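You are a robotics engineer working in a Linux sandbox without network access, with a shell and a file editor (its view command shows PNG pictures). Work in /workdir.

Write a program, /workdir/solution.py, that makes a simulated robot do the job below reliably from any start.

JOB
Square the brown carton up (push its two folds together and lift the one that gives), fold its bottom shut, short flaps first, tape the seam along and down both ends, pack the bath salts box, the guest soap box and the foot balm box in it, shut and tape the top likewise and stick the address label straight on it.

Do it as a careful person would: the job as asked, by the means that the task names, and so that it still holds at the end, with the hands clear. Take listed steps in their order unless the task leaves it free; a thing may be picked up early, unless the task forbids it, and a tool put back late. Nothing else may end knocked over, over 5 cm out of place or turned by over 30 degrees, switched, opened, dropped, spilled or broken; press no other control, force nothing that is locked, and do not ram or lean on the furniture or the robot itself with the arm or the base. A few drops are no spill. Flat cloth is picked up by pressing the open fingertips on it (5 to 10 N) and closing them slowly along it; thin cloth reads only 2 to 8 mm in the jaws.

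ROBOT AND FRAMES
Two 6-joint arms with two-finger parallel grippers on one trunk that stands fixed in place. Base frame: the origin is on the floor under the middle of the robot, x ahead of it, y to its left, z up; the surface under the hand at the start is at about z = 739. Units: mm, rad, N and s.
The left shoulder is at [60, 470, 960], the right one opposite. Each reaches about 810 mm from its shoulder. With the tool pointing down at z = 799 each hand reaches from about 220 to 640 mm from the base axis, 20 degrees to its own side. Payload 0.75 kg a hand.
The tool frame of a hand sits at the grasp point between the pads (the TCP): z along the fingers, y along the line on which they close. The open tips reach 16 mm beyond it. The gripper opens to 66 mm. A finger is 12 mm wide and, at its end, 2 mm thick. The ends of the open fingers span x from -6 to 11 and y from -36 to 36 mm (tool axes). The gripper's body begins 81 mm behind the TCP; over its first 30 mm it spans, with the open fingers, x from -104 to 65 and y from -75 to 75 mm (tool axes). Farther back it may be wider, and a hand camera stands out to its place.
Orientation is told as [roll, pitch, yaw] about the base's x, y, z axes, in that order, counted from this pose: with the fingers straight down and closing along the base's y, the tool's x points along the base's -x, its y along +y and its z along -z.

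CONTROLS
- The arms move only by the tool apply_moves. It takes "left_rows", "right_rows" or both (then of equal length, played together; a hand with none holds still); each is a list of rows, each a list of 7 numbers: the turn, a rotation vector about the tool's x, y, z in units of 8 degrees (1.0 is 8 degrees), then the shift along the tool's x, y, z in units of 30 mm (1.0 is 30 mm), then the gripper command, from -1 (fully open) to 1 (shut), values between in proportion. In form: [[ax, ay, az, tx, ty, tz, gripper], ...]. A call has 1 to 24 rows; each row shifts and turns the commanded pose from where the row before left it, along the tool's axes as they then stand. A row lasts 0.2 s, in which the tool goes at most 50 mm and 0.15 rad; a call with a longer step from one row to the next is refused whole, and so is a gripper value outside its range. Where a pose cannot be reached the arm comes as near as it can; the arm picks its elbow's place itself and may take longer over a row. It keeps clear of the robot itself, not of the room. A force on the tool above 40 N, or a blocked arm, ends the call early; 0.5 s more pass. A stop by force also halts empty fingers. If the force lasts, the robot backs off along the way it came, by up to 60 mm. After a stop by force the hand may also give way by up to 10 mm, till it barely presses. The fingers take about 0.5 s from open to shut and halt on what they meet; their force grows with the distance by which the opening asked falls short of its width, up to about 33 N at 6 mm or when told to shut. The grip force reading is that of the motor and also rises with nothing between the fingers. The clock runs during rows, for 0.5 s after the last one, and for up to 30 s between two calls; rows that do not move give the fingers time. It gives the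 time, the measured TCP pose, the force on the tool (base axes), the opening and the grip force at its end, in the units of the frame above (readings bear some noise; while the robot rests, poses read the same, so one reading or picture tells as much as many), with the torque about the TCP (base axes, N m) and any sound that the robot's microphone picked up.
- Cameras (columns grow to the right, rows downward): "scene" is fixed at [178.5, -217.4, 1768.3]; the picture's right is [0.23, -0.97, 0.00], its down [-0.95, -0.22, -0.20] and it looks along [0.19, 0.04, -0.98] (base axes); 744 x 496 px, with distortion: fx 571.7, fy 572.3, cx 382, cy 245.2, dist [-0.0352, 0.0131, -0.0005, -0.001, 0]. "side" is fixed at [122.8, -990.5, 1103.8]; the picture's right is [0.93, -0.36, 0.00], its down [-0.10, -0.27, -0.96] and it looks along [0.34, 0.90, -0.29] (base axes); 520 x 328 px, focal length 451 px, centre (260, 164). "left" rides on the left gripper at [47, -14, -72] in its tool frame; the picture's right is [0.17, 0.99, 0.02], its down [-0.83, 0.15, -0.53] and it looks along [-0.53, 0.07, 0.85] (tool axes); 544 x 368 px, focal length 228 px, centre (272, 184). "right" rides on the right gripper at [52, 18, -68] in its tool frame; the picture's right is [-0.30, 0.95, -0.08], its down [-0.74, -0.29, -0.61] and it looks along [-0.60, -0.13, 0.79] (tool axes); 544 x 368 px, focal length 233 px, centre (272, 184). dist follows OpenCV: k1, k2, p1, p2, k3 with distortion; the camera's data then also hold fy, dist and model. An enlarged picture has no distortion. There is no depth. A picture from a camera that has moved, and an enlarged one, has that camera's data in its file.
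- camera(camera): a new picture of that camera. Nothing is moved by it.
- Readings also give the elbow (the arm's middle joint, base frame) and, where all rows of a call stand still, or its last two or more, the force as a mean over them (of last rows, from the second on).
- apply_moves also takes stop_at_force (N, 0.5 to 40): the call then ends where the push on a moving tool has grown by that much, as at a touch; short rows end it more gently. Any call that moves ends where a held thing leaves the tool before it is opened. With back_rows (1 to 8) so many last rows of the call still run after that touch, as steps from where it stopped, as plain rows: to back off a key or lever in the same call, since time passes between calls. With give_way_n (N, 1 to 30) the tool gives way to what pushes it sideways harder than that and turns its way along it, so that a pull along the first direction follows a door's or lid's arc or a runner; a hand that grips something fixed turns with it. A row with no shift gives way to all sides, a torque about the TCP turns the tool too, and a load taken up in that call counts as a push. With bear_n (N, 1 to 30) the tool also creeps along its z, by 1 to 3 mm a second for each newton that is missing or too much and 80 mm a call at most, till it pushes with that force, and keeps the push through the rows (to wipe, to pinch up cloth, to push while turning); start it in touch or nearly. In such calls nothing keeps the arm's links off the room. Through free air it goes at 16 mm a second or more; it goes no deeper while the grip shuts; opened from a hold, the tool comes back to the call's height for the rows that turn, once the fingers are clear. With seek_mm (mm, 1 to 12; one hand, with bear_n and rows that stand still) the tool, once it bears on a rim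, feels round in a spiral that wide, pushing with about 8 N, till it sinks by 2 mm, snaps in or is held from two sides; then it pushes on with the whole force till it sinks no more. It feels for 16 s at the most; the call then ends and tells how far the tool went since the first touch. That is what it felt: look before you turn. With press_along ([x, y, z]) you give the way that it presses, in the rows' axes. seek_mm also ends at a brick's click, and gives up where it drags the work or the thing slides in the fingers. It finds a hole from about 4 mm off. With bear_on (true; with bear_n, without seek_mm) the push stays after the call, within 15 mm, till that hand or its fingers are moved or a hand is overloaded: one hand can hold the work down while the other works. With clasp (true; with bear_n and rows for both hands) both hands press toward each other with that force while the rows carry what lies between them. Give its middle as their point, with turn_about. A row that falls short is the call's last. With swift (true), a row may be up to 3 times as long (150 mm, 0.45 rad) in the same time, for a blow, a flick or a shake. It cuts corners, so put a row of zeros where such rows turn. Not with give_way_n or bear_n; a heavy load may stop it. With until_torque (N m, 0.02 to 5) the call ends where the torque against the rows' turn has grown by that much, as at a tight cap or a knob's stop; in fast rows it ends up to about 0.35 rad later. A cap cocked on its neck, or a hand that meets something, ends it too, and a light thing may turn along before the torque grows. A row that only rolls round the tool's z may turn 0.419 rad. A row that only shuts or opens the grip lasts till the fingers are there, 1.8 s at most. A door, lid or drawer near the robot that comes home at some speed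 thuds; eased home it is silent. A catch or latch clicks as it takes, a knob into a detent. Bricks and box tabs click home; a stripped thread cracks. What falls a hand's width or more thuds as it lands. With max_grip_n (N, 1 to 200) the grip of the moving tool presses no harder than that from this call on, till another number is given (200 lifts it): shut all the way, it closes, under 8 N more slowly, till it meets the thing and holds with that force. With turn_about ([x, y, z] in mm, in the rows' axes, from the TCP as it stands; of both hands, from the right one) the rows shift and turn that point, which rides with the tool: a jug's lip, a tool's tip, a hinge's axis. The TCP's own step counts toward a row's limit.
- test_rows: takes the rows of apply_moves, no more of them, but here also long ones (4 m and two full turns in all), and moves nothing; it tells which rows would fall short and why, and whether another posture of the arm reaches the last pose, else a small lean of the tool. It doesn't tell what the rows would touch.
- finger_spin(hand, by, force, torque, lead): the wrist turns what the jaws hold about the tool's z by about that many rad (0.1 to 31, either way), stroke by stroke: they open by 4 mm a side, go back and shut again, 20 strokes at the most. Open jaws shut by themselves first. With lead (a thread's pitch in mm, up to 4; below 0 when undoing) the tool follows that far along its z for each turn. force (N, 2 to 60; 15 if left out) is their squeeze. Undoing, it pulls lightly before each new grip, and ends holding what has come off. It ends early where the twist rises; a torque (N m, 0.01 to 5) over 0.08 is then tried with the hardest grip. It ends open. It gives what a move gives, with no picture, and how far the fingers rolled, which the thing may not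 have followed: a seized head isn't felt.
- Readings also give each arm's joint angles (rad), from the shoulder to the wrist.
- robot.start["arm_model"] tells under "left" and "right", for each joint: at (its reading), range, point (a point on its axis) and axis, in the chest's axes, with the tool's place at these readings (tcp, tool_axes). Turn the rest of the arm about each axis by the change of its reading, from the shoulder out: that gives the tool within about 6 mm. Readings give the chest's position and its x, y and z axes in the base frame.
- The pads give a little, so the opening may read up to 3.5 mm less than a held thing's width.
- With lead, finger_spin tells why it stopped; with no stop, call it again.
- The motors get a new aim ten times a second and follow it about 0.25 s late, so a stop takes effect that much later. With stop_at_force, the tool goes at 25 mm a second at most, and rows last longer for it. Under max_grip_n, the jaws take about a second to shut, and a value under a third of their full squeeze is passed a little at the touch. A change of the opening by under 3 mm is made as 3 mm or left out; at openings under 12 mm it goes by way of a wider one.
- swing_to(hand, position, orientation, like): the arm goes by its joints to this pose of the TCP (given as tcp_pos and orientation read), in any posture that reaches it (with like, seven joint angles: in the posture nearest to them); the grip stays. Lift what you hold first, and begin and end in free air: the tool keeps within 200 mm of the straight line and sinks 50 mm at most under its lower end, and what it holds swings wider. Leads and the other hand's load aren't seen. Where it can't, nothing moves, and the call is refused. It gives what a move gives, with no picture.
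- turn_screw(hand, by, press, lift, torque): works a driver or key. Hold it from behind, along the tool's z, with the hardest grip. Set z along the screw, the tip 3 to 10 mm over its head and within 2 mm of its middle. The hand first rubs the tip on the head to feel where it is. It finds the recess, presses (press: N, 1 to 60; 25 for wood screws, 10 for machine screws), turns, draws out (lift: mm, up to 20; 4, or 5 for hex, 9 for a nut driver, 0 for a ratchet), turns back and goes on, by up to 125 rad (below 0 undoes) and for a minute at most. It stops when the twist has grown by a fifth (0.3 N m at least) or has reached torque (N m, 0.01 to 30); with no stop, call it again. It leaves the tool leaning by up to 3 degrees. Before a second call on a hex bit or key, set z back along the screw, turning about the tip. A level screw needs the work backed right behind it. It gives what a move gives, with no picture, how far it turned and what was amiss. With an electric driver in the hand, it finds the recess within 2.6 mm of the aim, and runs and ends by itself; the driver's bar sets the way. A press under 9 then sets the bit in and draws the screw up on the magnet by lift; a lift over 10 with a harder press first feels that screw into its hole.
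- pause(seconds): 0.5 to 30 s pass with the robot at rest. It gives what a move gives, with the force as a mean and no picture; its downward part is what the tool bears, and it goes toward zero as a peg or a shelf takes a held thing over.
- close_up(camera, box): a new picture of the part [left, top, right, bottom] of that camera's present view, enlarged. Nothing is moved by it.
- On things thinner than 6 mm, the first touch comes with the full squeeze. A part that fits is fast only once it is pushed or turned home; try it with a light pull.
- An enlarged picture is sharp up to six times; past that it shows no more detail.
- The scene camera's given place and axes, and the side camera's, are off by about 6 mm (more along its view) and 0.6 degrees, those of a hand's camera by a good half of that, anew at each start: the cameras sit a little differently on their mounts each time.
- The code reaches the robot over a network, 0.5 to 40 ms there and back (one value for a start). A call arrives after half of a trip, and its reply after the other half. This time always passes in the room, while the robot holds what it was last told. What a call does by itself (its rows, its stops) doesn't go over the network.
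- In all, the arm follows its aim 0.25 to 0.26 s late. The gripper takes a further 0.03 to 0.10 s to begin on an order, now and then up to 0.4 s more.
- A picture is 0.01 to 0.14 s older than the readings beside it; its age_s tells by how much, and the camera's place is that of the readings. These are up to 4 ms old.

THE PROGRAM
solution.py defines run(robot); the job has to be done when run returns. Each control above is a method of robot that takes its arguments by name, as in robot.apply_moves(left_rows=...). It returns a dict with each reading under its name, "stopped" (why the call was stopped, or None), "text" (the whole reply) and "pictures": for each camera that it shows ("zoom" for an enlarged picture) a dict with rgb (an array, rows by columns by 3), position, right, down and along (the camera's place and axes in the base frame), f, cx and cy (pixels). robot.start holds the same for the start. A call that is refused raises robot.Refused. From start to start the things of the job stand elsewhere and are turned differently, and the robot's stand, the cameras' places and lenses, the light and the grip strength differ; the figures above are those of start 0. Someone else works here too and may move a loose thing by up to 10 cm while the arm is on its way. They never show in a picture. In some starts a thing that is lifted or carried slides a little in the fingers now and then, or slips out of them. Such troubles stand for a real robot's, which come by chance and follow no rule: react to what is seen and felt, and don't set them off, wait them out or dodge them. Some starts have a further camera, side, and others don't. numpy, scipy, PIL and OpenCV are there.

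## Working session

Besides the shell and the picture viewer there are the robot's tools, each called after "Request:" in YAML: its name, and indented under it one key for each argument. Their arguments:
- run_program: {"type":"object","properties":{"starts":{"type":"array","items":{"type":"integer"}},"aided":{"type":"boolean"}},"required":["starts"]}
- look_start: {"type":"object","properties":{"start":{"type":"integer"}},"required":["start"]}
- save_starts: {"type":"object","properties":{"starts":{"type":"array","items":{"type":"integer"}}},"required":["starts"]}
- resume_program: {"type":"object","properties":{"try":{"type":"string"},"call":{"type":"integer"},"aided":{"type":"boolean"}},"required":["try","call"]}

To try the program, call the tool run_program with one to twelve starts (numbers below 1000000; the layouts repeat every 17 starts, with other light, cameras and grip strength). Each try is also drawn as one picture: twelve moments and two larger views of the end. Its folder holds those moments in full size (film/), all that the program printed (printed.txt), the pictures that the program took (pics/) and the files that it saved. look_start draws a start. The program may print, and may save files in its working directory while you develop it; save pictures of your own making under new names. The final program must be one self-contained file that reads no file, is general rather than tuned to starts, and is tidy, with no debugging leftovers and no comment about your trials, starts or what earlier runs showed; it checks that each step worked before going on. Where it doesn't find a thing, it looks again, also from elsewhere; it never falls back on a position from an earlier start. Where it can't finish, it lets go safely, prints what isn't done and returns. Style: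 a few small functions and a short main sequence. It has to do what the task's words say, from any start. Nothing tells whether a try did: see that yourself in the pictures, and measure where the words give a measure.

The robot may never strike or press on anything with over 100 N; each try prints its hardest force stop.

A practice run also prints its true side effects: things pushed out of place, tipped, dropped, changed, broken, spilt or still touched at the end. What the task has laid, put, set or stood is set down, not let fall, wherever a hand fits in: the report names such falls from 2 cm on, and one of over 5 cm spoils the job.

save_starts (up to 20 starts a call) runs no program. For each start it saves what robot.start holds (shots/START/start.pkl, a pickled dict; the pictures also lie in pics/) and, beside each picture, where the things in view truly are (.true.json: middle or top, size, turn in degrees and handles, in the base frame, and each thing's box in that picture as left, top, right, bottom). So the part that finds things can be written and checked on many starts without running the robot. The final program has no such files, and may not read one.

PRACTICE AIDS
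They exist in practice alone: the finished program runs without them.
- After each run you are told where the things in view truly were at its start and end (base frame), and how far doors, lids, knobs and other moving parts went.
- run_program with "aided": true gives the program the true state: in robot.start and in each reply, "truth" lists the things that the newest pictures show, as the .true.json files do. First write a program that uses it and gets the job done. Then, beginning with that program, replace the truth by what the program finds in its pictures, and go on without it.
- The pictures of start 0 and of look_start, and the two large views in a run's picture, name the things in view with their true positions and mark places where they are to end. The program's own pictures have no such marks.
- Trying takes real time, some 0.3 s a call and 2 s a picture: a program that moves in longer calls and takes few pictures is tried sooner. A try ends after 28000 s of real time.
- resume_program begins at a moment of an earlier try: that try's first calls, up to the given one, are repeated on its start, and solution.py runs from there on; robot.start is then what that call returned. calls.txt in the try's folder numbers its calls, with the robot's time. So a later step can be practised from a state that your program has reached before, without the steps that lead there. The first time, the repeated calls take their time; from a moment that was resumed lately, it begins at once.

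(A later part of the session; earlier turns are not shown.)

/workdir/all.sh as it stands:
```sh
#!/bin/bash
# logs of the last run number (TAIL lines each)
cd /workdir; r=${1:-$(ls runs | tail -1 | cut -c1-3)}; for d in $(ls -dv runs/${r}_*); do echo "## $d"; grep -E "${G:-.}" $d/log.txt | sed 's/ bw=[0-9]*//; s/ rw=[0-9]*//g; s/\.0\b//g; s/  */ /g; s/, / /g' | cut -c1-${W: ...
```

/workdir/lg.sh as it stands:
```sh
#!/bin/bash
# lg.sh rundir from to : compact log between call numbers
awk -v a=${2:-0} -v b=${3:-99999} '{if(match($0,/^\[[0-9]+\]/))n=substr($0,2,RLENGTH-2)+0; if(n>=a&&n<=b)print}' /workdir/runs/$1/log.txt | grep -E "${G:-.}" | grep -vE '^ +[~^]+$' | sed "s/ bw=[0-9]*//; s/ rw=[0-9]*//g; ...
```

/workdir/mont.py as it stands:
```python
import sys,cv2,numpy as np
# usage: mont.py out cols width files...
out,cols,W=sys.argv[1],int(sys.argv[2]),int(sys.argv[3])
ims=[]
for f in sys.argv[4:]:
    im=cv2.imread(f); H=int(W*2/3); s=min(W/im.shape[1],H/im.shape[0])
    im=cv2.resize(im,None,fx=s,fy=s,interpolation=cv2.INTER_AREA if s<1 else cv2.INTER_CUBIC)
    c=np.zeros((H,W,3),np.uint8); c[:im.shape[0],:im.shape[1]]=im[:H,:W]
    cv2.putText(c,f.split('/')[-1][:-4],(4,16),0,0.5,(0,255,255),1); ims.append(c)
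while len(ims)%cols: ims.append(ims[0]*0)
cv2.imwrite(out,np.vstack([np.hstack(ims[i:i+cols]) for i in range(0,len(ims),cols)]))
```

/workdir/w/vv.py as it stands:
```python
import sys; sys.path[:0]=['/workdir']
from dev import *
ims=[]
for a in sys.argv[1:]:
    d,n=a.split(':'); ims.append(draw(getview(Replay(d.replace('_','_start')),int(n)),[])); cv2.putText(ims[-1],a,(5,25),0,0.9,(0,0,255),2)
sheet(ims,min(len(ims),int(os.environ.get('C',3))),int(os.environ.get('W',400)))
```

Request:
run_program:
  starts: [17,18,19,20,21,22,23,24,25,26]
  aided: true

```text
start 17: the program ran to its end; ended at 198 s after 88 calls; force stops 0; side effects: none; picture: runs/128_start17/film.png
truly, at the start (base frame, mm): brown carton middle [380.0, -240.0, 741.0], turned -55.0 degrees; bath salts box middle [356.0, 133.0, 757.0], turned 112.0 degrees; brown carton inside top [343.0, -265.0, 817.0], turned -55.0 degrees; guest soap box middle [286.0, -2.0, 753.0], turned -20.0 degrees; foot balm box middle [250.0, 121.0, 755.0], turned -87.0 degrees; address label middle [499.0, 56.0, 814.0], turned -52.0 degrees; brown carton left wall middle [360.0, -211.0, 747.0], turned to 2.0 degrees (shut 90.0, open 0.0); brown carton left bottom flap middle [290.0, -259.0, 747.0], turned to 0.0 degrees (shut 90.0, open 0.0); brown carton front bottom flap middle [307.0, -290.0, 741.0], turned to 0.0 degrees (shut 90.0, open 0.0); brown carton back wall middle [465.0, -363.0, 750.0], turned to 178.0 degrees (shut 90.0, open 0.0); brown carton back bottom flap middle [392.0, -414.0, 750.0], turned to 0.0 degrees (shut 90.0, open 0.0); brown carton left top flap middle [430.0, -162.0, 747.0], turned to 0.0 degrees (shut 90.0, open 0.0); brown carton front top flap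 middle [453.0, -189.0, 741.0], turned to 0.0 degrees (shut 90.0, open 0.0); brown carton back top flap middle [538.0, -312.0, 750.0], turned to 0.0 degrees (shut 90.0, open 0.0); brown carton right bottom flap middle [416.0, -440.0, 743.0], turned to -0.0 degrees (shut 90.0, open 0.0); label feeder middle [519.0, 72.0, 776.0], turned -52.0 degrees
truly, at the end (base frame, mm): brown carton middle [382.0, -226.0, 741.0], turned -58.0 degrees; bath salts box middle [356.0, 133.0, 757.0], turned 112.0 degrees; brown carton inside top [344.0, -250.0, 817.0], turned -58.0 degrees; guest soap box middle [286.0, -2.0, 753.0], turned -20.0 degrees; foot balm box middle [250.0, 121.0, 755.0], turned -87.0 degrees; address label middle [499.0, 56.0, 814.0], turned -52.0 degrees; red tape gun middle [454.0, -567.0, 768.0], turned 3.0 degrees; brown carton right bottom flap middle [407.0, -428.0, 743.0], turned to -0.0 degrees (shut 90.0, open 0.0)
truly, parts that move: brown carton left wall turns from 90 (shut) to 0 (open) degrees: 2 at the start, 2 to 2 on the way, 2 at the end; brown carton left bottom flap turns from 90 (shut) to 0 (open) degrees: 0 at the start, 0 to 0.2 on the way, 0.2 at the end; brown carton front bottom flap turns from 90 (shut) to 0 (open) degrees: 0 at the start, 0 to 0.2 on the way, 0.2 at the end; brown carton back wall turns from 90 (shut) to 0 (open) degrees: 178 at the start, 178 to 178 on the way, 178 at the end; brown carton back bottom flap turns from 90 (shut) to 0 (open) degrees: 0 at the start, 0 to 0.4 on the way, 0.4 at the end; brown carton left top flap turns from 90 (shut) to 0 (open) degrees: 0 at the start, 0 to 0.2 on the way, 0.2 at the end; brown carton front top flap turns from 90 (shut) to 0 (open) degrees: 0 at the start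, -0.1 to 0 on the way, -0.1 at the end; brown carton back top flap turns from 90 (shut) to 0 (open) degrees: 0 at the start, -0.5 to 0 on the way, -0.5 at the end

start 18: the program ran to its end; ended at 191 s after 91 calls; force stops 0; side effects: none; picture: runs/128_start18/film.png
truly, at the start (base frame, mm): brown carton middle [407.0, -114.0, 734.0], turned -80.0 degrees; bath salts box middle [464.0, 259.0, 751.0], turned -79.0 degrees; brown carton inside top [363.0, -122.0, 811.0], turned -80.0 degrees; guest soap box middle [323.0, 57.0, 746.0], turned 39.0 degrees; foot balm box middle [342.0, 286.0, 749.0], turned -147.0 degrees; address label middle [554.0, 130.0, 807.0], turned -88.0 degrees; brown carton left wall middle [401.0, -80.0, 740.0], turned to 2.0 degrees (shut 90.0, open 0.0); brown carton left bottom flap middle [318.0, -94.0, 740.0], turned to 0.0 degrees (shut 90.0, open 0.0); brown carton front bottom flap middle [320.0, -129.0, 734.0], turned to 0.0 degrees (shut 90.0, open 0.0); brown carton left top flap middle [485.0, -65.0, 740.0], turned to 0.0 degrees (shut 90.0, open 0.0); brown carton front top flap middle [495.0, -99.0, 734.0], turned to 0.0 degrees (shut 90.0, open 0.0); brown carton back wall middle [433.0, -262.0, 743.0], turned to 178.0 degrees (shut 90.0, open 0.0); brown carton back bottom flap middle [345.0, -277.0, 743.0], turned to 0.0 degrees (shut 90.0, open 0.0); brown carton back top flap middle [520.0, -247.0, 743.0], turned to 0.0 degrees (shut 90.0, open 0.0); brown carton right wall middle [439.0, -297.0, 737.0], turned to 2.0 degrees (shut 90.0, open 0.0); brown carton right bottom flap middle [355.0, -311.0, 737.0], turned to -0.0 degrees (shut 90.0, open 0.0)
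truly, at the end (base frame, mm): brown carton middle [407.0, -114.0, 734.0], turned -80.0 degrees; bath salts box middle [464.0, 259.0, 751.0], turned -79.0 degrees; brown carton inside top [363.0, -122.0, 811.0], turned -80.0 degrees; guest soap box middle [323.0, 57.0, 746.0], turned 39.0 degrees; foot balm box middle [342.0, 286.0, 749.0], turned -147.0 degrees; address label middle [554.0, 130.0, 807.0], turned -88.0 degrees
truly, parts that move: brown carton left wall turns from 90 (shut) to 0 (open) degrees: 2 at the start, 2 to 2 on the way, 2 at the end; brown carton left bottom flap turns from 90 (shut) to 0 (open) degrees: 0 at the start, 0 to 0 on the way, 0 at the end; brown carton front bottom flap turns from 90 (shut) to 0 (open) degrees: 0 at the start, 0 to 0 on the way, 0 at the end; brown carton left top flap turns from 90 (shut) to 0 (open) degrees: 0 at the start, 0 to 0 on the way, 0 at the end; brown carton front top flap turns from 90 (shut) to 0 (open) degrees: 0 at the start, 0 to 0 on the way, 0 at the end; brown carton back wall turns from 90 (shut) to 0 (open) degrees: 178 at the start, 178 to 178 on the way, 178 at the end; brown carton back bottom flap turns from 90 (shut) to 0 (open) degrees: 0 at the start, 0 to 0 on the way, 0 at the end; brown carton back top flap turns from 90 (shut) to 0 (open) degrees: 0 at the start, 0 to 0 on the way, 0 at the end

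start 19: the program ran to its end; ended at 183 s after 83 calls; force stops 0; side effects: none; picture: runs/128_start19/film.png
truly, at the start (base frame, mm): brown carton middle [388.0, -163.0, 735.0], turned -116.0 degrees; bath salts box middle [393.0, 194.0, 754.0], turned -69.0 degrees; brown carton inside top [348.0, -144.0, 812.0], turned -116.0 degrees; guest soap box middle [313.0, 55.0, 749.0], turned -91.0 degrees; foot balm box middle [472.0, 31.0, 752.0], turned -77.0 degrees; address label middle [580.0, 77.0, 808.0], turned -99.0 degrees; brown carton left bottom flap middle [327.0, -94.0, 741.0], turned to 0.0 degrees (shut 90.0, open 0.0); brown carton front bottom flap middle [308.0, -124.0, 735.0], turned to 0.0 degrees (shut 90.0, open 0.0); brown carton left wall middle [403.0, -131.0, 741.0], turned to 2.0 degrees (shut 90.0, open 0.0); brown carton back bottom flap middle [243.0, -260.0, 744.0], turned to 0.0 degrees (shut 90.0, open 0.0); brown carton back wall middle [324.0, -298.0, 744.0], turned to 178.0 degrees (shut 90.0, open 0.0); brown carton left top flap middle [480.0, -168.0, 741.0], turned to 0.0 degrees (shut 90.0, open 0.0); brown carton front top flap middle [468.0, -201.0, 735.0], turned to 0.0 degrees (shut 90.0, open 0.0); brown carton back top flap middle [404.0, -336.0, 744.0], turned to 0.0 degrees (shut 90.0, open 0.0); label feeder middle [605.0, 73.0, 771.0], turned -99.0 degrees
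truly, at the end (base frame, mm): brown carton middle [337.0, -135.0, 735.0], turned -108.0 degrees; bath salts box middle [393.0, 194.0, 754.0], turned -69.0 degrees; brown carton inside top [295.0, -121.0, 812.0], turned -108.0 degrees; guest soap box middle [313.0, 55.0, 749.0], turned -91.0 degrees; foot balm box middle [472.0, 31.0, 752.0], turned -77.0 degrees; address label middle [580.0, 77.0, 808.0], turned -99.0 degrees
truly, parts that move: brown carton left bottom flap turns from 90 (shut) to 0 (open) degrees: 0 at the start, 0 to 0 on the way, 0 at the end; brown carton front bottom flap turns from 90 (shut) to 0 (open) degrees: 0 at the start, 0 to 0 on the way, 0 at the end; brown carton left wall turns from 90 (shut) to 0 (open) degrees: 2 at the start, 2 to 2 on the way, 2 at the end; brown carton back bottom flap turns from 90 (shut) to 0 (open) degrees: 0 at the start, 0 to 0 on the way, 0 at the end; brown carton back wall turns from 90 (shut) to 0 (open) degrees: 178 at the start, 178 to 178 on the way, 178 at the end; brown carton left top flap turns from 90 (shut) to 0 (open) degrees: 0 at the start, 0 to 0 on the way, 0 at the end; brown carton front top flap turns from 90 (shut) to 0 (open) degrees: 0 at the start, 0 to 0 on the way, 0 at the end; brown carton back top flap turns from 90 (shut) to 0 (open) degrees: 0 at the start, 0 to 0.1 on the way, 0.1 at the end

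start 20: the program ran to its end; ended at 199 s after 89 calls; force stops 0; side effects: none; picture: runs/128_start20/film.png
truly, at the start (base frame, mm): brown carton middle [444.0, -147.0, 742.0], turned -68.0 degrees; bath salts box middle [385.0, 63.0, 761.0], turned -149.0 degrees; brown carton inside top [402.0, -164.0, 819.0], turned -68.0 degrees; guest soap box middle [384.0, 227.0, 756.0], turned -3.0 degrees; foot balm box middle [259.0, 169.0, 759.0], turned -47.0 degrees; address label middle [525.0, 125.0, 815.0], turned -76.0 degrees; brown carton left bottom flap middle [352.0, -146.0, 749.0], turned to 0.0 degrees (shut 90.0, open 0.0); brown carton front bottom flap middle [361.0, -180.0, 742.0], turned to 0.0 degrees (shut 90.0, open 0.0); label feeder middle [550.0, 131.0, 778.0], turned -76.0 degrees; brown carton left wall middle [431.0, -115.0, 749.0], turned to 2.0 degrees (shut 90.0, open 0.0); brown carton back bottom flap middle [417.0, -319.0, 751.0], turned to 0.0 degrees (shut 90.0, open 0.0); brown carton back wall middle [499.0, -286.0, 751.0], turned to 178.0 degrees (shut 90.0, open 0.0); brown carton right bottom flap middle [433.0, -351.0, 745.0], turned to -0.0 degrees (shut 90.0, open 0.0); brown carton left top flap middle [509.0, -83.0, 749.0], turned to 0.0 degrees (shut 90.0, open 0.0); brown carton front top flap middle [526.0, -114.0, 742.0], turned to 0.0 degrees (shut 90.0, open 0.0); brown carton right wall middle [512.0, -319.0, 745.0], turned to 2.0 degrees (shut 90.0, open 0.0)
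truly, at the end (base frame, mm): bath salts box middle [385.0, 63.0, 761.0], turned -149.0 degrees; brown carton inside top [402.0, -164.0, 819.0], turned -68.0 degrees; guest soap box middle [384.0, 227.0, 756.0], turned -3.0 degrees; foot balm box middle [259.0, 169.0, 759.0], turned -47.0 degrees; address label middle [525.0, 125.0, 815.0], turned -76.0 degrees
truly, parts that move: brown carton left bottom flap turns from 90 (shut) to 0 (open) degrees: 0 at the start, 0 to 0 on the way, 0 at the end; brown carton front bottom flap turns from 90 (shut) to 0 (open) degrees: 0 at the start, 0 to 0 on the way, 0 at the end; brown carton left wall turns from 90 (shut) to 0 (open) degrees: 2 at the start, 2 to 2 on the way, 2 at the end; brown carton back bottom flap turns from 90 (shut) to 0 (open) degrees: 0 at the start, 0 to 0 on the way, 0 at the end; brown carton back wall turns from 90 (shut) to 0 (open) degrees: 178 at the start, 178 to 178 on the way, 178 at the end; brown carton right bottom flap turns from 90 (shut) to 0 (open) degrees: -0 at the start, -0 to -0 on the way, -0 at the end; brown carton left top flap turns from 90 (shut) to 0 (open) degrees: 0 at the start, 0 to 0 on the way, 0 at the end; brown carton front top flap turns from 90 (shut) to 0 (open) degrees: 0 at the start, 0 to 0 on the way, 0 at the end

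start 21: the program ran to its end; ended at 209 s after 104 calls; force stops 0; side effects: none; picture: runs/128_start21/film.png
truly, at the start (base frame, mm): bath salts box middle [356.0, 174.0, 763.0], turned -98.0 degrees; brown carton inside top [448.0, -141.0, 820.0], turned -125.0 degrees; guest soap box middle [463.0, 300.0, 758.0], turned 178.0 degrees; foot balm box middle [367.0, 39.0, 761.0], turned -101.0 degrees; address label middle [503.0, 50.0, 817.0], turned -100.0 degrees; brown carton back bottom flap middle [325.0, -238.0, 752.0], turned to 0.0 degrees (shut 90.0, open 0.0); brown carton right bottom flap middle [308.0, -269.0, 746.0], turned to -0.0 degrees (shut 90.0, open 0.0); brown carton front bottom flap middle [412.0, -115.0, 743.0], turned to 0.0 degrees (shut 90.0, open 0.0); brown carton left bottom flap middle [435.0, -89.0, 750.0], turned to 0.0 degrees (shut 90.0, open 0.0); label feeder middle [529.0, 46.0, 779.0], turned -100.0 degrees; brown carton back wall middle [398.0, -289.0, 752.0], turned to 178.0 degrees (shut 90.0, open 0.0); brown carton left wall middle [505.0, -138.0, 750.0], turned to 2.0 degrees (shut 90.0, open 0.0); brown carton back top flap middle [470.0, -340.0, 752.0], turned to 0.0 degrees (shut 90.0, open 0.0); brown carton front top flap middle [557.0, -218.0, 743.0], turned to 0.0 degrees (shut 90.0, open 0.0); brown carton left top flap middle [574.0, -187.0, 750.0], turned to 0.0 degrees (shut 90.0, open 0.0)
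truly, at the end (base frame, mm): bath salts box middle [356.0, 174.0, 763.0], turned -98.0 degrees; brown carton inside top [448.0, -141.0, 820.0], turned -125.0 degrees; guest soap box middle [463.0, 300.0, 758.0], turned 178.0 degrees; foot balm box middle [367.0, 39.0, 761.0], turned -101.0 degrees; address label middle [503.0, 50.0, 817.0], turned -100.0 degrees
truly, parts that move: brown carton back bottom flap turns from 90 (shut) to 0 (open) degrees: 0 at the start, 0 to 0 on the way, 0 at the end; brown carton right bottom flap turns from 90 (shut) to 0 (open) degrees: -0 at the start, -0 to -0 on the way, -0 at the end; brown carton front bottom flap turns from 90 (shut) to 0 (open) degrees: 0 at the start, 0 to 0 on the way, 0 at the end; brown carton left bottom flap turns from 90 (shut) to 0 (open) degrees: 0 at the start, 0 to 0 on the way, 0 at the end; brown carton back wall turns from 90 (shut) to 0 (open) degrees: 178 at the start, 178 to 178 on the way, 178 at the end; brown carton left wall turns from 90 (shut) to 0 (open) degrees: 2 at the start, 2 to 2 on the way, 2 at the end; brown carton back top flap turns from 90 (shut) to 0 (open) degrees: 0 at the start, 0 to 0.5 on the way, 0.5 at the end; brown carton front top flap turns from 90 (shut) to 0 (open) degrees: 0 at the start, 0 to 0.6 on the way, 0.6 at the end

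start 22: the program ran to its end; ended at 218 s after 104 calls; force stops 1, the hardest at 44 N; side effects: none; picture: runs/128_start22/film.png
truly, at the start (base frame, mm): brown carton middle [502.0, -165.0, 736.0], turned -89.0 degrees; bath salts box middle [459.0, 61.0, 754.0], turned 167.0 degrees; brown carton inside top [457.0, -166.0, 812.0], turned -89.0 degrees; guest soap box middle [629.0, 200.0, 749.0], turned -11.0 degrees; foot balm box middle [427.0, 206.0, 752.0], turned 76.0 degrees; address label middle [619.0, 83.0, 809.0], turned -106.0 degrees; brown carton front bottom flap middle [413.0, -167.0, 736.0], turned to 0.0 degrees (shut 90.0, open 0.0); brown carton left bottom flap middle [416.0, -132.0, 742.0], turned to 0.0 degrees (shut 90.0, open 0.0); brown carton back bottom flap middle [417.0, -317.0, 745.0], turned to 0.0 degrees (shut 90.0, open 0.0); brown carton left wall middle [501.0, -130.0, 742.0], turned to 2.0 degrees (shut 90.0, open 0.0); brown carton right bottom flap middle [421.0, -352.0, 738.0], turned to -0.0 degrees (shut 90.0, open 0.0); brown carton back wall middle [505.0, -315.0, 745.0], turned to 178.0 degrees (shut 90.0, open 0.0); brown carton right wall middle [506.0, -350.0, 738.0], turned to 2.0 degrees (shut 90.0, open 0.0); brown carton left top flap middle [586.0, -128.0, 742.0], turned to 0.0 degrees (shut 90.0, open 0.0); brown carton front top flap middle [591.0, -163.0, 736.0], turned to 0.0 degrees (shut 90.0, open 0.0); brown carton back top flap middle [594.0, -313.0, 745.0], turned to 0.0 degrees (shut 90.0, open 0.0)
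truly, at the end (base frame, mm): brown carton middle [559.0, -178.0, 736.0], turned -120.0 degrees; bath salts box middle [459.0, 61.0, 754.0], turned 167.0 degrees; brown carton inside top [520.0, -155.0, 812.0], turned -120.0 degrees; guest soap box middle [629.0, 200.0, 749.0], turned -11.0 degrees; foot balm box middle [427.0, 206.0, 752.0], turned 76.0 degrees; address label middle [619.0, 83.0, 809.0], turned -106.0 degrees; red tape gun middle [486.0, -553.0, 763.0], turned -47.0 degrees
truly, parts that move: brown carton front bottom flap turns from 90 (shut) to 0 (open) degrees: 0 at the start, 0 to 0 on the way, 0 at the end; brown carton left bottom flap turns from 90 (shut) to 0 (open) degrees: 0 at the start, 0 to 0 on the way, 0 at the end; brown carton back bottom flap turns from 90 (shut) to 0 (open) degrees: 0 at the start, 0 to 0.4 on the way, 0.4 at the end; brown carton left wall turns from 90 (shut) to 0 (open) degrees: 2 at the start, 2 to 2 on the way, 2 at the end; brown carton right bottom flap turns from 90 (shut) to 0 (open) degrees: -0 at the start, -0 to -0 on the way, 0 at the end; brown carton back wall turns from 90 (shut) to 0 (open) degrees: 178 at the start, 178 to 178 on the way, 178 at the end; brown carton right wall turns from 90 (shut) to 0 (open) degrees: 2 at the start, 2 to 2 on the way, 2 at the end; brown carton left top flap turns from 90 (shut) to 0 (open) degrees: 0 at the start, 0 to 0 on the way, -0 at the end

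start 23: the program ran to its end; ended at 174 s after 86 calls; force stops 0; side effects: none; picture: runs/128_start23/film.png
truly, at the start (base frame, mm): brown carton middle [452.0, -114.0, 748.0], turned -101.0 degrees; bath salts box middle [458.0, 103.0, 766.0], turned 2.0 degrees; brown carton inside top [408.0, -105.0, 825.0], turned -101.0 degrees; guest soap box middle [444.0, 351.0, 761.0], turned 78.0 degrees; foot balm box middle [525.0, 187.0, 764.0], turned 13.0 degrees; address label middle [653.0, 134.0, 822.0], turned -60.0 degrees; brown carton left bottom flap middle [376.0, -63.0, 755.0], turned to 0.0 degrees (shut 90.0, open 0.0); brown carton front bottom flap middle [365.0, -96.0, 748.0], turned to 0.0 degrees (shut 90.0, open 0.0); brown carton left wall middle [459.0, -79.0, 755.0], turned to 2.0 degrees (shut 90.0, open 0.0); brown carton back bottom flap middle [335.0, -243.0, 757.0], turned to 0.0 degrees (shut 90.0, open 0.0); brown carton back wall middle [422.0, -261.0, 757.0], turned to 178.0 degrees (shut 90.0, open 0.0); brown carton left top flap middle [542.0, -96.0, 755.0], turned to 0.0 degrees (shut 90.0, open 0.0); brown carton front top flap middle [539.0, -132.0, 748.0], turned to 0.0 degrees (shut 90.0, open 0.0); brown carton back top flap middle [509.0, -278.0, 757.0], turned to 0.0 degrees (shut 90.0, open 0.0)
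truly, at the end (base frame, mm): brown carton middle [453.0, -113.0, 752.0], turned -102.0 degrees; bath salts box middle [458.0, 103.0, 766.0], turned 2.0 degrees; brown carton inside top [409.0, -107.0, 829.0], turned -102.0 degrees; guest soap box middle [444.0, 351.0, 761.0], turned 78.0 degrees; foot balm box middle [525.0, 187.0, 764.0], turned 13.0 degrees; address label middle [653.0, 134.0, 822.0], turned -60.0 degrees
truly, parts that move: brown carton left bottom flap turns from 90 (shut) to 0 (open) degrees: 0 at the start, 0 to 0.2 on the way, 0.2 at the end; brown carton front bottom flap turns from 90 (shut) to 0 (open) degrees: 0 at the start, 0 to 0.2 on the way, 0.2 at the end; brown carton left wall turns from 90 (shut) to 0 (open) degrees: 2 at the start, 2 to 2 on the way, 2 at the end; brown carton back bottom flap turns from 90 (shut) to 0 (open) degrees: 0 at the start, 0 to 0.2 on the way, 0.2 at the end; brown carton back wall turns from 90 (shut) to 0 (open) degrees: 178 at the start, 178 to 178 on the way, 178 at the end; brown carton left top flap turns from 90 (shut) to 0 (open) degrees: 0 at the start, -0.2 to 0 on the way, -0.2 at the end; brown carton front top flap turns from 90 (shut) to 0 (open) degrees: 0 at the start, 0 to 0.4 on the way, 0.4 at the end; brown carton back top flap turns from 90 (shut) to 0 (open) degrees: 0 at the start, 0 to 0.3 on the way, 0.3 at the end

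start 24: the program ran to its end; ended at 274 s after 109 calls; force stops 0; side effects: none; picture: runs/128_start24/film.png
truly, at the start (base frame, mm): brown carton middle [434.0, -194.0, 733.0], turned -83.0 degrees; bath salts box middle [392.0, 104.0, 750.0], turned -117.0 degrees; brown carton inside top [390.0, -200.0, 810.0], turned -83.0 degrees; guest soap box middle [255.0, 130.0, 745.0], turned 160.0 degrees; foot balm box middle [461.0, 235.0, 748.0], turned 50.0 degrees; address label middle [550.0, 89.0, 806.0], turned -101.0 degrees; brown carton left bottom flap middle [346.0, -170.0, 739.0], turned to 0.0 degrees (shut 90.0, open 0.0); brown carton front bottom flap middle [346.0, -205.0, 733.0], turned to 0.0 degrees (shut 90.0, open 0.0); brown carton left wall middle [430.0, -160.0, 739.0], turned to 2.0 degrees (shut 90.0, open 0.0); label feeder middle [575.0, 85.0, 769.0], turned -101.0 degrees; brown carton back bottom flap middle [364.0, -354.0, 742.0], turned to 0.0 degrees (shut 90.0, open 0.0); brown carton left top flap middle [514.0, -149.0, 739.0], turned to 0.0 degrees (shut 90.0, open 0.0); brown carton back wall middle [453.0, -343.0, 742.0], turned to 178.0 degrees (shut 90.0, open 0.0); brown carton front top flap middle [522.0, -184.0, 733.0], turned to 0.0 degrees (shut 90.0, open 0.0); brown carton right bottom flap middle [372.0, -388.0, 735.0], turned to -0.0 degrees (shut 90.0, open 0.0); brown carton back top flap middle [541.0, -332.0, 742.0], turned to 0.0 degrees (shut 90.0, open 0.0)
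truly, at the end (base frame, mm): brown carton middle [421.0, -176.0, 733.0], turned -75.0 degrees; bath salts box middle [392.0, 104.0, 750.0], turned -117.0 degrees; brown carton inside top [377.0, -187.0, 810.0], turned -75.0 degrees; guest soap box middle [255.0, 130.0, 745.0], turned 160.0 degrees; foot balm box middle [461.0, 235.0, 748.0], turned 50.0 degrees; address label middle [550.0, 89.0, 806.0], turned -101.0 degrees; red tape gun middle [435.0, -526.0, 774.0], turned 17.0 degrees; brown carton right bottom flap middle [385.0, -377.0, 736.0], turned to 0.2 degrees (shut 90.0, open 0.0); brown carton back bottom flap middle [373.0, -344.0, 742.0], turned to 0.1 degrees (shut 90.0, open 0.0); brown carton back wall middle [459.0, -321.0, 742.0], turned to 178.0 degrees (shut 90.0, open 0.0); brown carton front bottom flap middle [335.0, -199.0, 733.0], turned to 0.2 degrees (shut 90.0, open 0.0); brown carton left bottom flap middle [329.0, -164.0, 739.0], turned to 0.2 degrees (shut 90.0, open 0.0); brown carton back top flap middle [544.0, -298.0, 742.0], turned to -0.3 degrees (shut 90.0, open 0.0)
truly, parts that move: brown carton left bottom flap turns from 90 (shut) to 0 (open) degrees: 0 at the start, 0 to 0.2 on the way, 0.2 at the end; brown carton front bottom flap turns from 90 (shut) to 0 (open) degrees: 0 at the start, 0 to 0.2 on the way, 0.2 at the end; brown carton left wall turns from 90 (shut) to 0 (open) degrees: 2 at the start, 2 to 2 on the way, 2 at the end; brown carton back bottom flap turns from 90 (shut) to 0 (open) degrees: 0 at the start, 0 to 0.1 on the way, 0.1 at the end; brown carton left top flap turns from 90 (shut) to 0 (open) degrees: 0 at the start, 0 to 0 on the way, 0 at the end; brown carton back wall turns from 90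 (shut) to 0 (open) degrees: 178 at the start, 178 to 178 on the way, 178 at the end; brown carton front top flap turns from 90 (shut) to 0 (open) degrees: 0 at the start, 0 to 0.1 on the way, 0.1 at the end; brown carton right bottom flap turns from 90 (shut) to 0 (open) degrees: -0 at the start, -0 to 0.2 on the way, 0.2 at the end

start 25: the program ran to its end; ended at 175 s after 86 calls; force stops 0; side effects: none; picture: runs/128_start25/film.png
truly, at the start (base frame, mm): brown carton middle [495.0, -66.0, 741.0], turned -76.0 degrees; bath salts box middle [458.0, 141.0, 758.0], turned -160.0 degrees; brown carton inside top [451.0, -77.0, 818.0], turned -76.0 degrees; guest soap box middle [328.0, 153.0, 754.0], turned -63.0 degrees; foot balm box middle [361.0, 325.0, 756.0], turned 5.0 degrees; address label middle [503.0, 329.0, 814.0], turned -91.0 degrees; label feeder middle [529.0, 328.0, 777.0], turned -91.0 degrees; brown carton left bottom flap middle [404.0, -53.0, 747.0], turned to 0.0 degrees (shut 90.0, open 0.0); brown carton front bottom flap middle [408.0, -88.0, 741.0], turned to 0.0 degrees (shut 90.0, open 0.0); brown carton left wall middle [486.0, -32.0, 747.0], turned to 2.0 degrees (shut 90.0, open 0.0); brown carton back bottom flap middle [445.0, -233.0, 750.0], turned to 0.0 degrees (shut 90.0, open 0.0); brown carton left top flap middle [569.0, -11.0, 747.0], turned to 0.0 degrees (shut 90.0, open 0.0); brown carton right bottom flap middle [457.0, -266.0, 744.0], turned to -0.0 degrees (shut 90.0, open 0.0); brown carton back wall middle [531.0, -212.0, 750.0], turned to 178.0 degrees (shut 90.0, open 0.0); brown carton front top flap middle [581.0, -45.0, 741.0], turned to 0.0 degrees (shut 90.0, open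 0.0)
truly, at the end (base frame, mm): brown carton middle [488.0, -69.0, 741.0], turned -74.0 degrees; bath salts box middle [458.0, 141.0, 758.0], turned -160.0 degrees; brown carton inside top [445.0, -81.0, 818.0], turned -74.0 degrees; guest soap box middle [328.0, 153.0, 754.0], turned -63.0 degrees; foot balm box middle [361.0, 325.0, 756.0], turned 5.0 degrees; address label middle [503.0, 329.0, 814.0], turned -91.0 degrees
truly, parts that move: brown carton left bottom flap turns from 90 (shut) to 0 (open) degrees: 0 at the start, 0 to 0.4 on the way, 0.4 at the end; brown carton front bottom flap turns from 90 (shut) to 0 (open) degrees: 0 at the start, -0.1 to 0 on the way, -0.1 at the end; brown carton left wall turns from 90 (shut) to 0 (open) degrees: 2 at the start, 2 to 2 on the way, 2 at the end; brown carton back bottom flap turns from 90 (shut) to 0 (open) degrees: 0 at the start, 0 to 0.2 on the way, 0.2 at the end; brown carton left top flap turns from 90 (shut) to 0 (open) degrees: 0 at the start, 0 to 0.3 on the way, 0.3 at the end; brown carton right bottom flap turns from 90 (shut) to 0 (open) degrees: -0 at the start, -0 to 0.1 on the way, 0.1 at the end; brown carton back wall turns from 90 (shut) to 0 (open) degrees: 178 at the start, 178 to 178 on the way, 178 at the end; brown carton front top flap turns from 90 (shut) to 0 (open) degrees: 0 at the start, 0 to 0.1 on the way, 0.1 at the end

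start 26: the program ran to its end; ended at 158 s after 82 calls; force stops 1, the hardest at 40 N; side effects: none; picture: runs/128_start26/film.png
truly, at the start (base frame, mm): bath salts box middle [481.0, 155.0, 759.0], turned 175.0 degrees; brown carton inside top [455.0, -96.0, 819.0], turned -115.0 degrees; guest soap box middle [498.0, 246.0, 754.0], turned 164.0 degrees; foot balm box middle [373.0, 59.0, 757.0], turned 59.0 degrees; address label middle [652.0, 77.0, 815.0], turned -110.0 degrees; brown carton back bottom flap middle [352.0, -214.0, 751.0], turned to 0.0 degrees (shut 90.0, open 0.0); brown carton front bottom flap middle [415.0, -77.0, 742.0], turned to 0.0 degrees (shut 90.0, open 0.0); brown carton right bottom flap middle [341.0, -247.0, 744.0], turned to -0.0 degrees (shut 90.0, open 0.0); brown carton left bottom flap middle [433.0, -47.0, 748.0], turned to 0.0 degrees (shut 90.0, open 0.0); brown carton back wall middle [433.0, -251.0, 751.0], turned to 178.0 degrees (shut 90.0, open 0.0); brown carton left wall middle [510.0, -82.0, 748.0], turned to 2.0 degrees (shut 90.0, open 0.0); brown carton back top flap middle [514.0, -287.0, 751.0], turned to 0.0 degrees (shut 90.0, open 0.0); brown carton front top flap middle [576.0, -151.0, 742.0], turned to 0.0 degrees (shut 90.0, open 0.0); brown carton left top flap middle [587.0, -118.0, 748.0], turned to 0.0 degrees (shut 90.0, open 0.0); red tape gun middle [404.0, -446.0, 769.0], turned -48.0 degrees
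truly, at the end (base frame, mm): brown carton middle [496.0, -114.0, 746.0], turned -115.0 degrees; bath salts box middle [481.0, 155.0, 759.0], turned 175.0 degrees; brown carton inside top [454.0, -98.0, 822.0], turned -115.0 degrees; guest soap box middle [498.0, 246.0, 754.0], turned 164.0 degrees; foot balm box middle [373.0, 59.0, 757.0], turned 59.0 degrees; address label middle [652.0, 77.0, 815.0], turned -110.0 degrees
truly, parts that move: brown carton back bottom flap turns from 90 (shut) to 0 (open) degrees: 0 at the start, 0 to 0.4 on the way, 0.4 at the end; brown carton front bottom flap turns from 90 (shut) to 0 (open) degrees: 0 at the start, 0 to 0 on the way, 0 at the end; brown carton right bottom flap turns from 90 (shut) to 0 (open) degrees: -0 at the start, -0 to 0.1 on the way, 0.1 at the end; brown carton left bottom flap turns from 90 (shut) to 0 (open) degrees: 0 at the start, 0 to 0.2 on the way, 0.2 at the end; brown carton back wall turns from 90 (shut) to 0 (open) degrees: 178 at the start, 178 to 178 on the way, 178 at the end; brown carton left wall turns from 90 (shut) to 0 (open) degrees: 2 at the start, 2 to 2 on the way, 2 at the end; brown carton back top flap turns from 90 (shut) to 0 (open) degrees: 0 at the start, 0 to 0.5 on the way, 0.5 at the end; brown carton front top flap turns from 90 (shut) to 0 (open) degrees: 0 at the start, 0 to 1.1 on the way, 1 at the end
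```

```bash
cd /workdir && export OMP_NUM_THREADS=1 && G='drop case|== done|Failed|Error|NoRoom|Unseen|MISHAP|force on|drag|gun fell|gun lies' TAIL=14 W=150 ./all.sh 128 | sed 's/np.float64//g'; python3 mont.py w/a.png 4 400 runs/128_start*/z*.jpg
```

```text
## runs/128_start17
[65] drop case 3
[71] gun lies [-69.9 35.7 0. ] -16.8
[88] gun lies [-3.7 -0.5 0. ] -0.2
[88] == done
## runs/128_start18
[62] drop case 2
[67] gun lies [ 159.5 -124. 19. ] 82.7
[71] gun fell [ 707.9 -522. 783.6] [ 0.3 -0.9 0. ] 128.7 [707 -521 782] 128 90
 return_gun(b); b.say('== done')
 raise Unseen(f"the {what} is not to be seen")
dev.Unseen: the tape gun is not to be seen
## runs/128_start19
[66] drop case 1
[71] gun lies [226.4 43.9 19. ] 45.9
[75] gun fell [ 596.2 -378.5 781.3] [ 0.3 -0.9 0. ] 86.4 [606 -372 782] 88 90
[83] gun fell [ 660.2 -369.4 762.3] [0. 0. 1.] 68.8 [655 -379 787] 69 62
[83] drag
 return_gun(b); b.say('== done')
 drag_gun(cell)
 File "/workdir/src/i_tape.py" line 80 in drag_gun
 raise NoRoom(f"there is no room to {what}")
dev.NoRoom: there is no room to turn the tape gun
## runs/128_start20
[65] drop case 3
[71] gun lies [-28.8 -60.2 0. ] -10.2
[89] gun lies [3.7 0.9 0. ] -1.1
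[89] == done
## runs/128_start21
[63] drop case 1
[75] gun lies [-110.4 211.2 0. ] 0
 return_gun(b); b.say('== done')
 raise Unseen(f"the {what} is not to be seen")
dev.Unseen: the tape gun is not to be seen
## runs/128_start22
[62] drop case 2
[67] gun lies [ 59.1 225.9 0. ] 173
[67] drag
[74] STOP ['stopped in row 1 (right hand): the force on the tool passed its limit at 44 N (the readings are from after the stop); the commanded pose i
[83] gun fell [ 504.5 -498.8 759.9] [0. 0. 1.] 56 [512 -494 766] 59 5
[104] gun lies [-4.7 0.7 0. ] -0.1
[104] == done
## runs/128_start23
[65] drop case 1
 return_gun(b); b.say('== done')
 raise Unseen(f"the {what} is not to be seen")
dev.Unseen: the tape gun is not to be seen
## runs/128_start24
[66] drop case 3
[71] gun lies [-278.6 132.6 19. ] 101.6
[75] gun fell [ 264.7 -563.7 780. ] [ 0.3 -0.9 0. ] -169.1 [435 -526 774] 17 90
[79] gun fell [ 264.8 -563.4 780. ] [ 0.3 -0.9 0. ] -169.2 [435 -526 774] 17 90
[83] gun fell [ 264.6 -563.1 780. ] [ 0.3 -0.9 0. ] -169.4 [435 -526 774] 17 90
[87] gun fell [ 264.7 -563.1 780. ] [ 0.3 -0.9 0. ] -169.4 [435 -526 774] 17 90
[91] gun fell [ 264.7 -563.3 780. ] [ 0.3 -0.9 0. ] -169.3 [435 -526 774] 17 90
[95] gun fell [ 264.8 -563.6 780. ] [ 0.3 -0.9 0. ] -169.2 [435 -526 774] 17 90
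[99] gun fell [ 264.7 -563. 780. ] [ 0.3 -0.9 0. ] -169.4 [435 -526 774] 17 90
[103] gun fell [ 265.2 -563.1 780. ] [ 0.3 -0.9 0. ] -169.7 [435 -526 774] 17 90
[107] gun fell [ 264.7 -563.4 780. ] [ 0.3 -0.9 0. ] -169.2 [435 -526 774] 17 90
 return_gun(b); b.say('== done')
 raise Failed("the tape gun could not be picked up")
dev.Failed: the tape gun could not be picked up
## runs/128_start25
[61] drop case 0
[66] gun lies [ -8.2 -120.2 19. ] 97.4
 return_gun(b); b.say('== done')
 raise Unseen(f"the {what} is not to be seen")
dev.Unseen: the tape gun is not to be seen
## runs/128_start26
[59] drop case 1
[60] STOP ['heard: thud' 'stopped in row 1 (right hand): the force on the tool passed its limit at 40 N (the readings are from after the stop); the co
 return_gun(b); b.say('== done')
 raise Unseen(f"the {what} is not to be seen")
dev.Unseen: the tape gun is not to be seen
```

View /workdir/w/a.png

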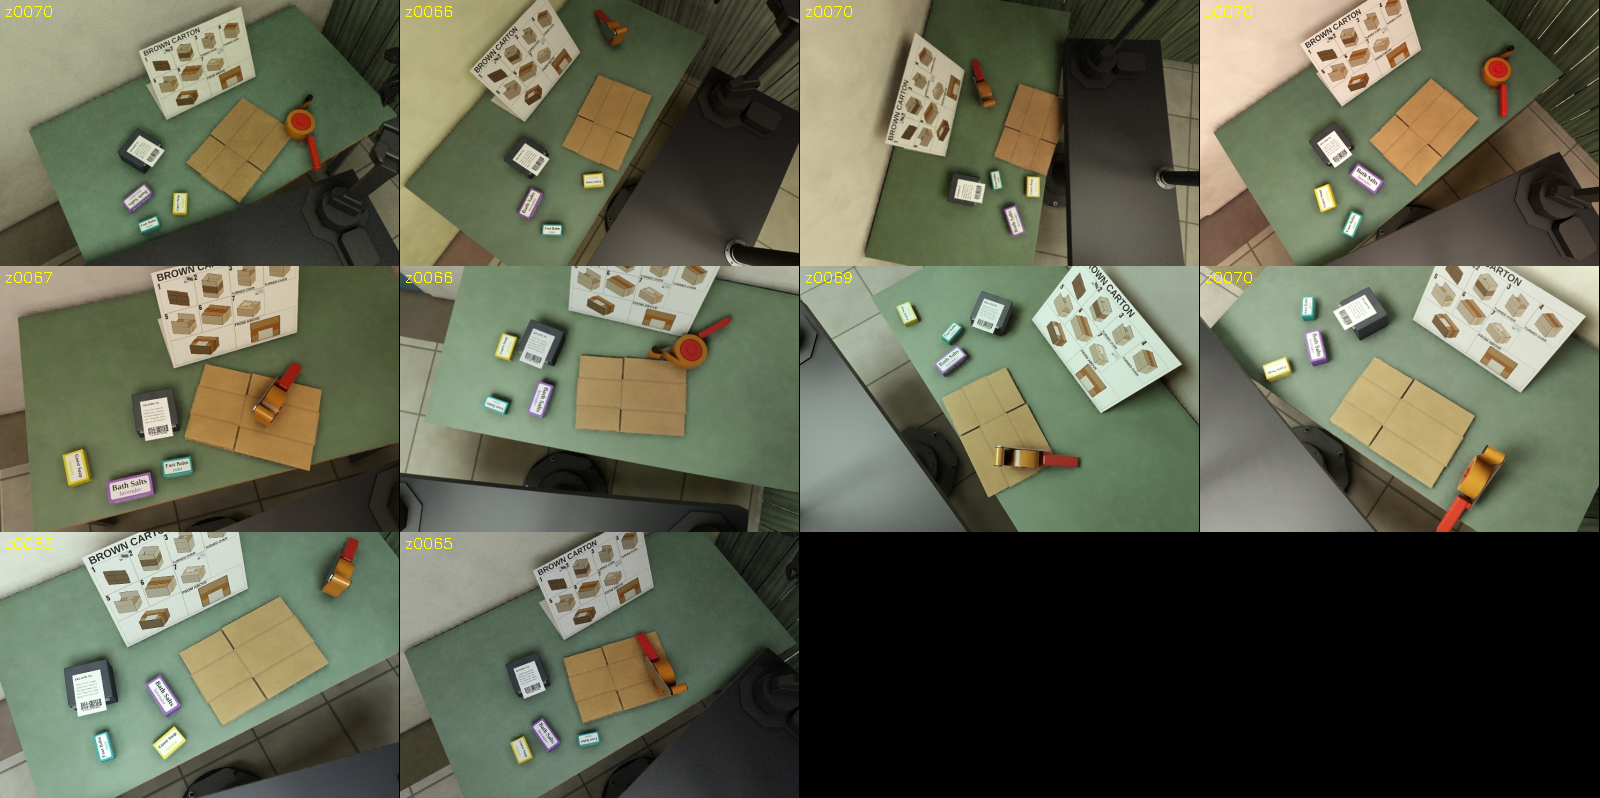

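```bash
cd /workdir && export OMP_NUM_THREADS=1 && for s in 18 19 21 22 23 24 25 26; do echo $s $(ls runs/128_start$s/p0*.pkl | sed 's/.*p0//;s/.pkl//' | awk '$1>58' | tr '\n' ' '); done; cat src/c1_sight.py
```

```text
18 066 067 071 075 076 078 081 084 087 090
19 070 071 075 079 080 082
21 067 068 069 071 074 088 089 091 094 097 100 103
22 066 067 083 085 104
23 069 070 071 073 076 079 082 085
24 070 071 075 079 083 087 091 095 099 103 107
25 065 066 070 071 073 076 079 082 085
26 065 066 067 069 072 075 078 081


# ---------------------------------------------------------------- pictures

TABLE = 738


class View:
    """A picture with its pinhole camera, its colours balanced on the green of the table."""

    def __init__(self, picture, gain=None):
        rgb, self.f = picture["rgb"], picture["f"]
        self.centre = np.array([picture["cx"], picture["cy"]]) - 0.5
        axes = np.column_stack([picture[k] for k in ("right", "down", "along")])
        self.pose = np.array(picture["position"], float), Rotation.from_matrix(axes).as_matrix()
        if "dist" in picture:
            K = np.array([[self.f, 0, self.centre[0]], [0, self.f, self.centre[1]], [0, 0, 1]])
            rgb = cv2.undistort(rgb, K * [1, picture["fy"] / self.f, 1], np.array(picture["dist"]), None, K)
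        rgb = cv2.GaussianBlur(rgb.astype(np.float32), (0, 0), 0.8) / 255
        self.gain = self.balance(rgb) if gain is None else gain
        self.rgb = (rgb * self.gain).astype(np.float32)
        self.hue, self.vivid, self.bright = cv2.split(cv2.cvtColor(self.rgb, cv2.COLOR_RGB2HSV))

    def pixels(self, points, pose=None):
        eye, axes = pose or self.pose
        d = (points - eye) @ axes
        return self.centre + self.f * d[..., :2] / np.maximum(d[..., 2:], 1)

    def points(self, pixels, height):
        """Where the rays through pixels meet a level plane."""
        d = (np.asarray(pixels) - self.centre) / self.f @ self.pose[1].T[:2] + self.pose[1][:, 2]
        return self.pose[0] + d * (height - self.pose[0][2]) / d[..., 2:]

    def span(self, length):
        """About how many pixels a length on the table takes up; an odd number."""
        return int(length * self.f / (self.pose[0][2] - TABLE)) | 1

    def mask(self, colour):
        hue, spread, least, most, bright = colour
        return ((np.abs(wrap(self.hue - hue)) <= spread) & (self.vivid >= least) & (self.vivid <= most)
                & (self.bright > bright))

    def balance(self, rgb):
        """The gains that give the table, the greenest large area before the robot, its usual colour."""
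        ground = self.points(np.indices(rgb.shape[1::-1]).T, TABLE)
        rgb = rgb[(np.abs(ground[..., :2] - [480, -70]) < [160, 500]).all(-1)]
        rgb = rgb[rgb[:, 1] > 0.45 * np.percentile(rgb[:, 1], 85)]
        redness = rgb[:, 0] / rgb[:, 1]
        return np.array([0.41, 0.5, 0.46]) / np.median(rgb[np.abs(redness - np.percentile(redness, 12)) < 0.07], axis=0)


def sample(image, pixels):
    uv = np.asarray(pixels, np.float32)
    values = cv2.remap(np.asarray(image, np.float32), uv.reshape(len(uv), -1, 2), None, cv2.INTER_LINEAR)
    return values.reshape(uv.shape[:-1] + image.shape[2:])


def depths(blocks, eye, points):
    """How far beyond each point its ray from the eye first meets a block."""
    if not blocks:
        return np.full(len(points), np.inf)
    c, R, h = (np.array(v) for v in zip(*blocks))
    start, way = np.einsum("bi,bij->bj", eye - c, R), np.einsum("pi,bij->pbj", points - eye, R) + 1e-9
    near, far = ((s * np.sign(way) * h - start) / way for s in (-1, 1))
    t = np.where((near.max(-1) < far.min(-1)) & (near.max(-1) > 0), near.max(-1), np.inf).min(-1)
    return (t - 1) * np.linalg.norm(points - eye, axis=1)


def rims(blocks, eye, step):
    """Points along the blocks' outlines: the block's number, then place, tangent and outward way in its axes."""
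    rows = []
    for b, (c, R, h) in enumerate(blocks):
        e = R.T @ (eye - c)
        for i, j, k in (0, 1, 2), (1, 2, 0), (2, 0, 1):
            n = int(2 * h[i] / step)
            for sj, sk in (1, 1), (1, -1), (-1, 1), (-1, -1):
                if (sj * e[j] > h[j]) != (sk * e[k] > h[k]):
                    along, out = np.eye(3)[i], sj * np.eye(3)[j] + sk * np.eye(3)[k]
                    rows += [np.r_[b, h * (out + along * ((2 * m + 1) / n - 1)), along, out] for m in range(n)]
    return np.array(rows)


def placed(blocks, number, local):
    c, R = (np.array(v)[number] for v in list(zip(*blocks))[:2])
    return c + np.einsum("pij,pj->pi", R, local)


def edges(view, pose, blocks, inside, reach, inner, step):
    """Seek a thing's edges across its expected outline, up to reach mm off it."""
    rim, eye = rims(blocks, pose[0], step), pose[0]
    number, local = rim[:, 0].astype(int), rim[:, 1:4]
    points = placed(blocks, number, local)
    out = np.cross(placed(blocks, number, local + rim[:, 4:7]) - points, points - eye)
    out *= (np.sign((out * (placed(blocks, number, local + rim[:, 7:]) - points)).sum(1)) / np.linalg.norm(out, axis=1))[:, None]
    behind = np.minimum(*(depths(blocks, eye, points + d * out) for d in (2, 7)))
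    at = view.pixels(points, pose)
    keep = ((behind > (12 if inner else 1e6)) & (depths(view.hiding, eye, points) > 0)
            & (at > 3).all(1) & (at < np.array(view.hue.shape[::-1]) - 4).all(1) & ((points - eye) @ pose[1][:, 2] > 30))
    if keep.sum() < 3:
        return None
    at, across, free = at[keep], view.pixels((points + out)[keep], pose) - at[keep], np.isinf(behind[keep])
    scale = np.linalg.norm(across, axis=1)
    across /= scale[:, None]
    half = int(reach * np.median(scale)) + 7
    line = at[:, None] + np.arange(-half, half + 1)[:, None] * across[:, None]
    tone = sum(np.log(sample(view.rgb, line + d * across[:, None, ::-1] * [1, -1]) + 0.05) for d in (-1.5, 0, 1.5)) / 3
    own, lit = sample(inside, line), sample(view.bright, line) > 0.02
    change = np.linalg.norm(np.exp(tone[:, 2:]) - np.exp(tone[:, :-2]), axis=2)
    before, here, after = change[:, 2:-4], change[:, 3:-3], change[:, 4:-2]
    good = ((here > before) & (here >= after) & (here > 0.015) & (own[:, :-8] + own[:, 1:-7] > 0.9) & lit[:, 8:]
            & ((own[:, 8:] + own[:, 7:-1] < 1.1) | ~free[:, None]))
    offset = np.arange(4 - half, half - 3) + 0.5 * (before - after) / np.minimum(before - 2 * here + after, -1e-9)
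    best = np.argsort(-here * good, axis=1)[:, :3]
    found = np.take_along_axis(np.where(good, offset, 1e3), best, axis=1) + (at * across).sum(1)[:, None]
    return number[keep], local[keep], across / scale[:, None], found / scale[:, None]


def misses(view, pose, blocks, match):
    """How many mm each point of an outline lies off the nearest edge that was seen for it."""
    number, local, across, found = match
    off = (view.pixels(placed(blocks, number, local), pose) * across).sum(1)[:, None] - found
    return np.take_along_axis(off, np.abs(off).argmin(1)[:, None], axis=1)[:, 0]


def softened(miss, scale):
    """A miss that counts ever less, the less likely it is to be the right edge."""
    return miss / np.hypot(miss, scale)


def fit(scenery, guess, doubt, reaches, inner=False, step=6, also=lambda x: []):
    """Adjust a model's numbers till its outline lies on the edges seen.

    scenery(numbers) lists (view, camera pose, blocks, mask of the thing's colour). Gives the numbers
    and, for each view, the share of the outline that was found."""
    x = guess = np.array(guess, float)
    for reach in reaches:
        matches = [edges(*sight, reach, inner, step) for sight in scenery(x)]

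        def errors(y):
            return [np.zeros(0) if m is None else misses(*sight[:3], m) for sight, m in zip(scenery(y), matches)]

        def costs(y):
            return np.r_[softened(np.concatenate(errors(y)), reach / 2), (y - guess) / doubt, also(y)]

        x = optimize.least_squares(costs, x, x_scale=doubt, ftol=1e-5, max_nfev=30).x
    return x, np.array([(np.abs(e) < 2).sum() / max(len(e), 20) for e in errors(x)])


class Eyes:
    """Takes pictures and knows how far the cameras sit off their given places."""

    def __init__(self, arms):
        self.arms, self.whole = arms, None
        self.gain, self.mount = {}, {camera: np.zeros(6) for camera in HANDS + ("scene",)}

    def look(self, camera="scene", points=None):
        """A picture; from the scene camera, the part of it that holds the points."""
        arms = self.arms
        if points is None:
            picture = arms.call("camera", camera=camera)["pictures"][camera]
        else:
            at, size = self.whole.pixels(points), np.array(self.whole.hue.shape[::-1])
            low = np.clip(at.min(0), 0, size - 60)
            box = np.r_[low, np.clip(at.max(0), low + 60, size)]
            picture = arms.call("close_up", camera=camera, box=[int(v) for v in box])["pictures"]["zoom"]
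        view = View(picture, self.gain.get(camera))
        view.camera, view.given, self.gain[camera] = camera, view.pose, view.gain
        if camera in HANDS:
            view.joints, view.tool = arms.joints(camera) - arms.offsets[camera], arms.reading(camera)
        view.hiding = [b for h in HANDS for b in hand_blocks(h, arms.pose(h), arms.width(h))[:8 if h == camera else None]]
        view.pose = corrected(view, self.mount[camera], arms.offsets.get(camera))
        if camera == "scene" and points is None:
            self.whole = view
        return view

    def around(self, point, radius):
        return self.look("scene", point + radius * np.array([heading(a) for a in range(0, 360, 30)]))


def corrected(view, mount, offsets):
    eye, axes = view.given
    pose = eye + axes @ mount[:3], axes @ turn(mount[3:], 1)
    return nudged(view.camera, pose, view.joints, offsets) if view.camera in HANDS else pose
```

```bash
cd /workdir && export OMP_NUM_THREADS=1 && C=4 W=400 python3 w/vv.py 128_18:71 128_18:76 128_19:75 128_19:80 128_22:83 128_23:70 128_24:71 128_25:66 128_25:71 128_26:66 128_21:68 128_21:74; ./lg.sh 128_start25 60 90 | cut -c1-200
```

```text
[61] drop case 0
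[62] thud
[66] gun lies [-8 -120 19] 97
[86] run
 try: body(b)
 File "solution.py" line 17 in body
 return_gun(b); b.say('== done')
 File "/workdir/src/i_tape.py" line 160 in return_gun
 move_gun(cell cell.gun_home)
 File "/workdir/src/e_cell.py" line 135 in repeated
 return step(cell *arguments)
 File "/workdir/src/i_tape.py" line 148 in move_gun
 pick_gun(cell)
 File "/workdir/src/i_tape.py" line 120 in pick_gun
 cell.see_gun()
 File "/workdir/src/e_cell.py" line 74 in see_gun
 self.gun = self.seek("tape gun" lambda v: find_gun(v self.table) near radius)
 File "/workdir/src/e_cell.py" line 64 in seek
 raise Unseen(f"the {what} is not to be seen")
dev.Unseen: the tape gun is not to be seen
[86] END t 174 real 175
```

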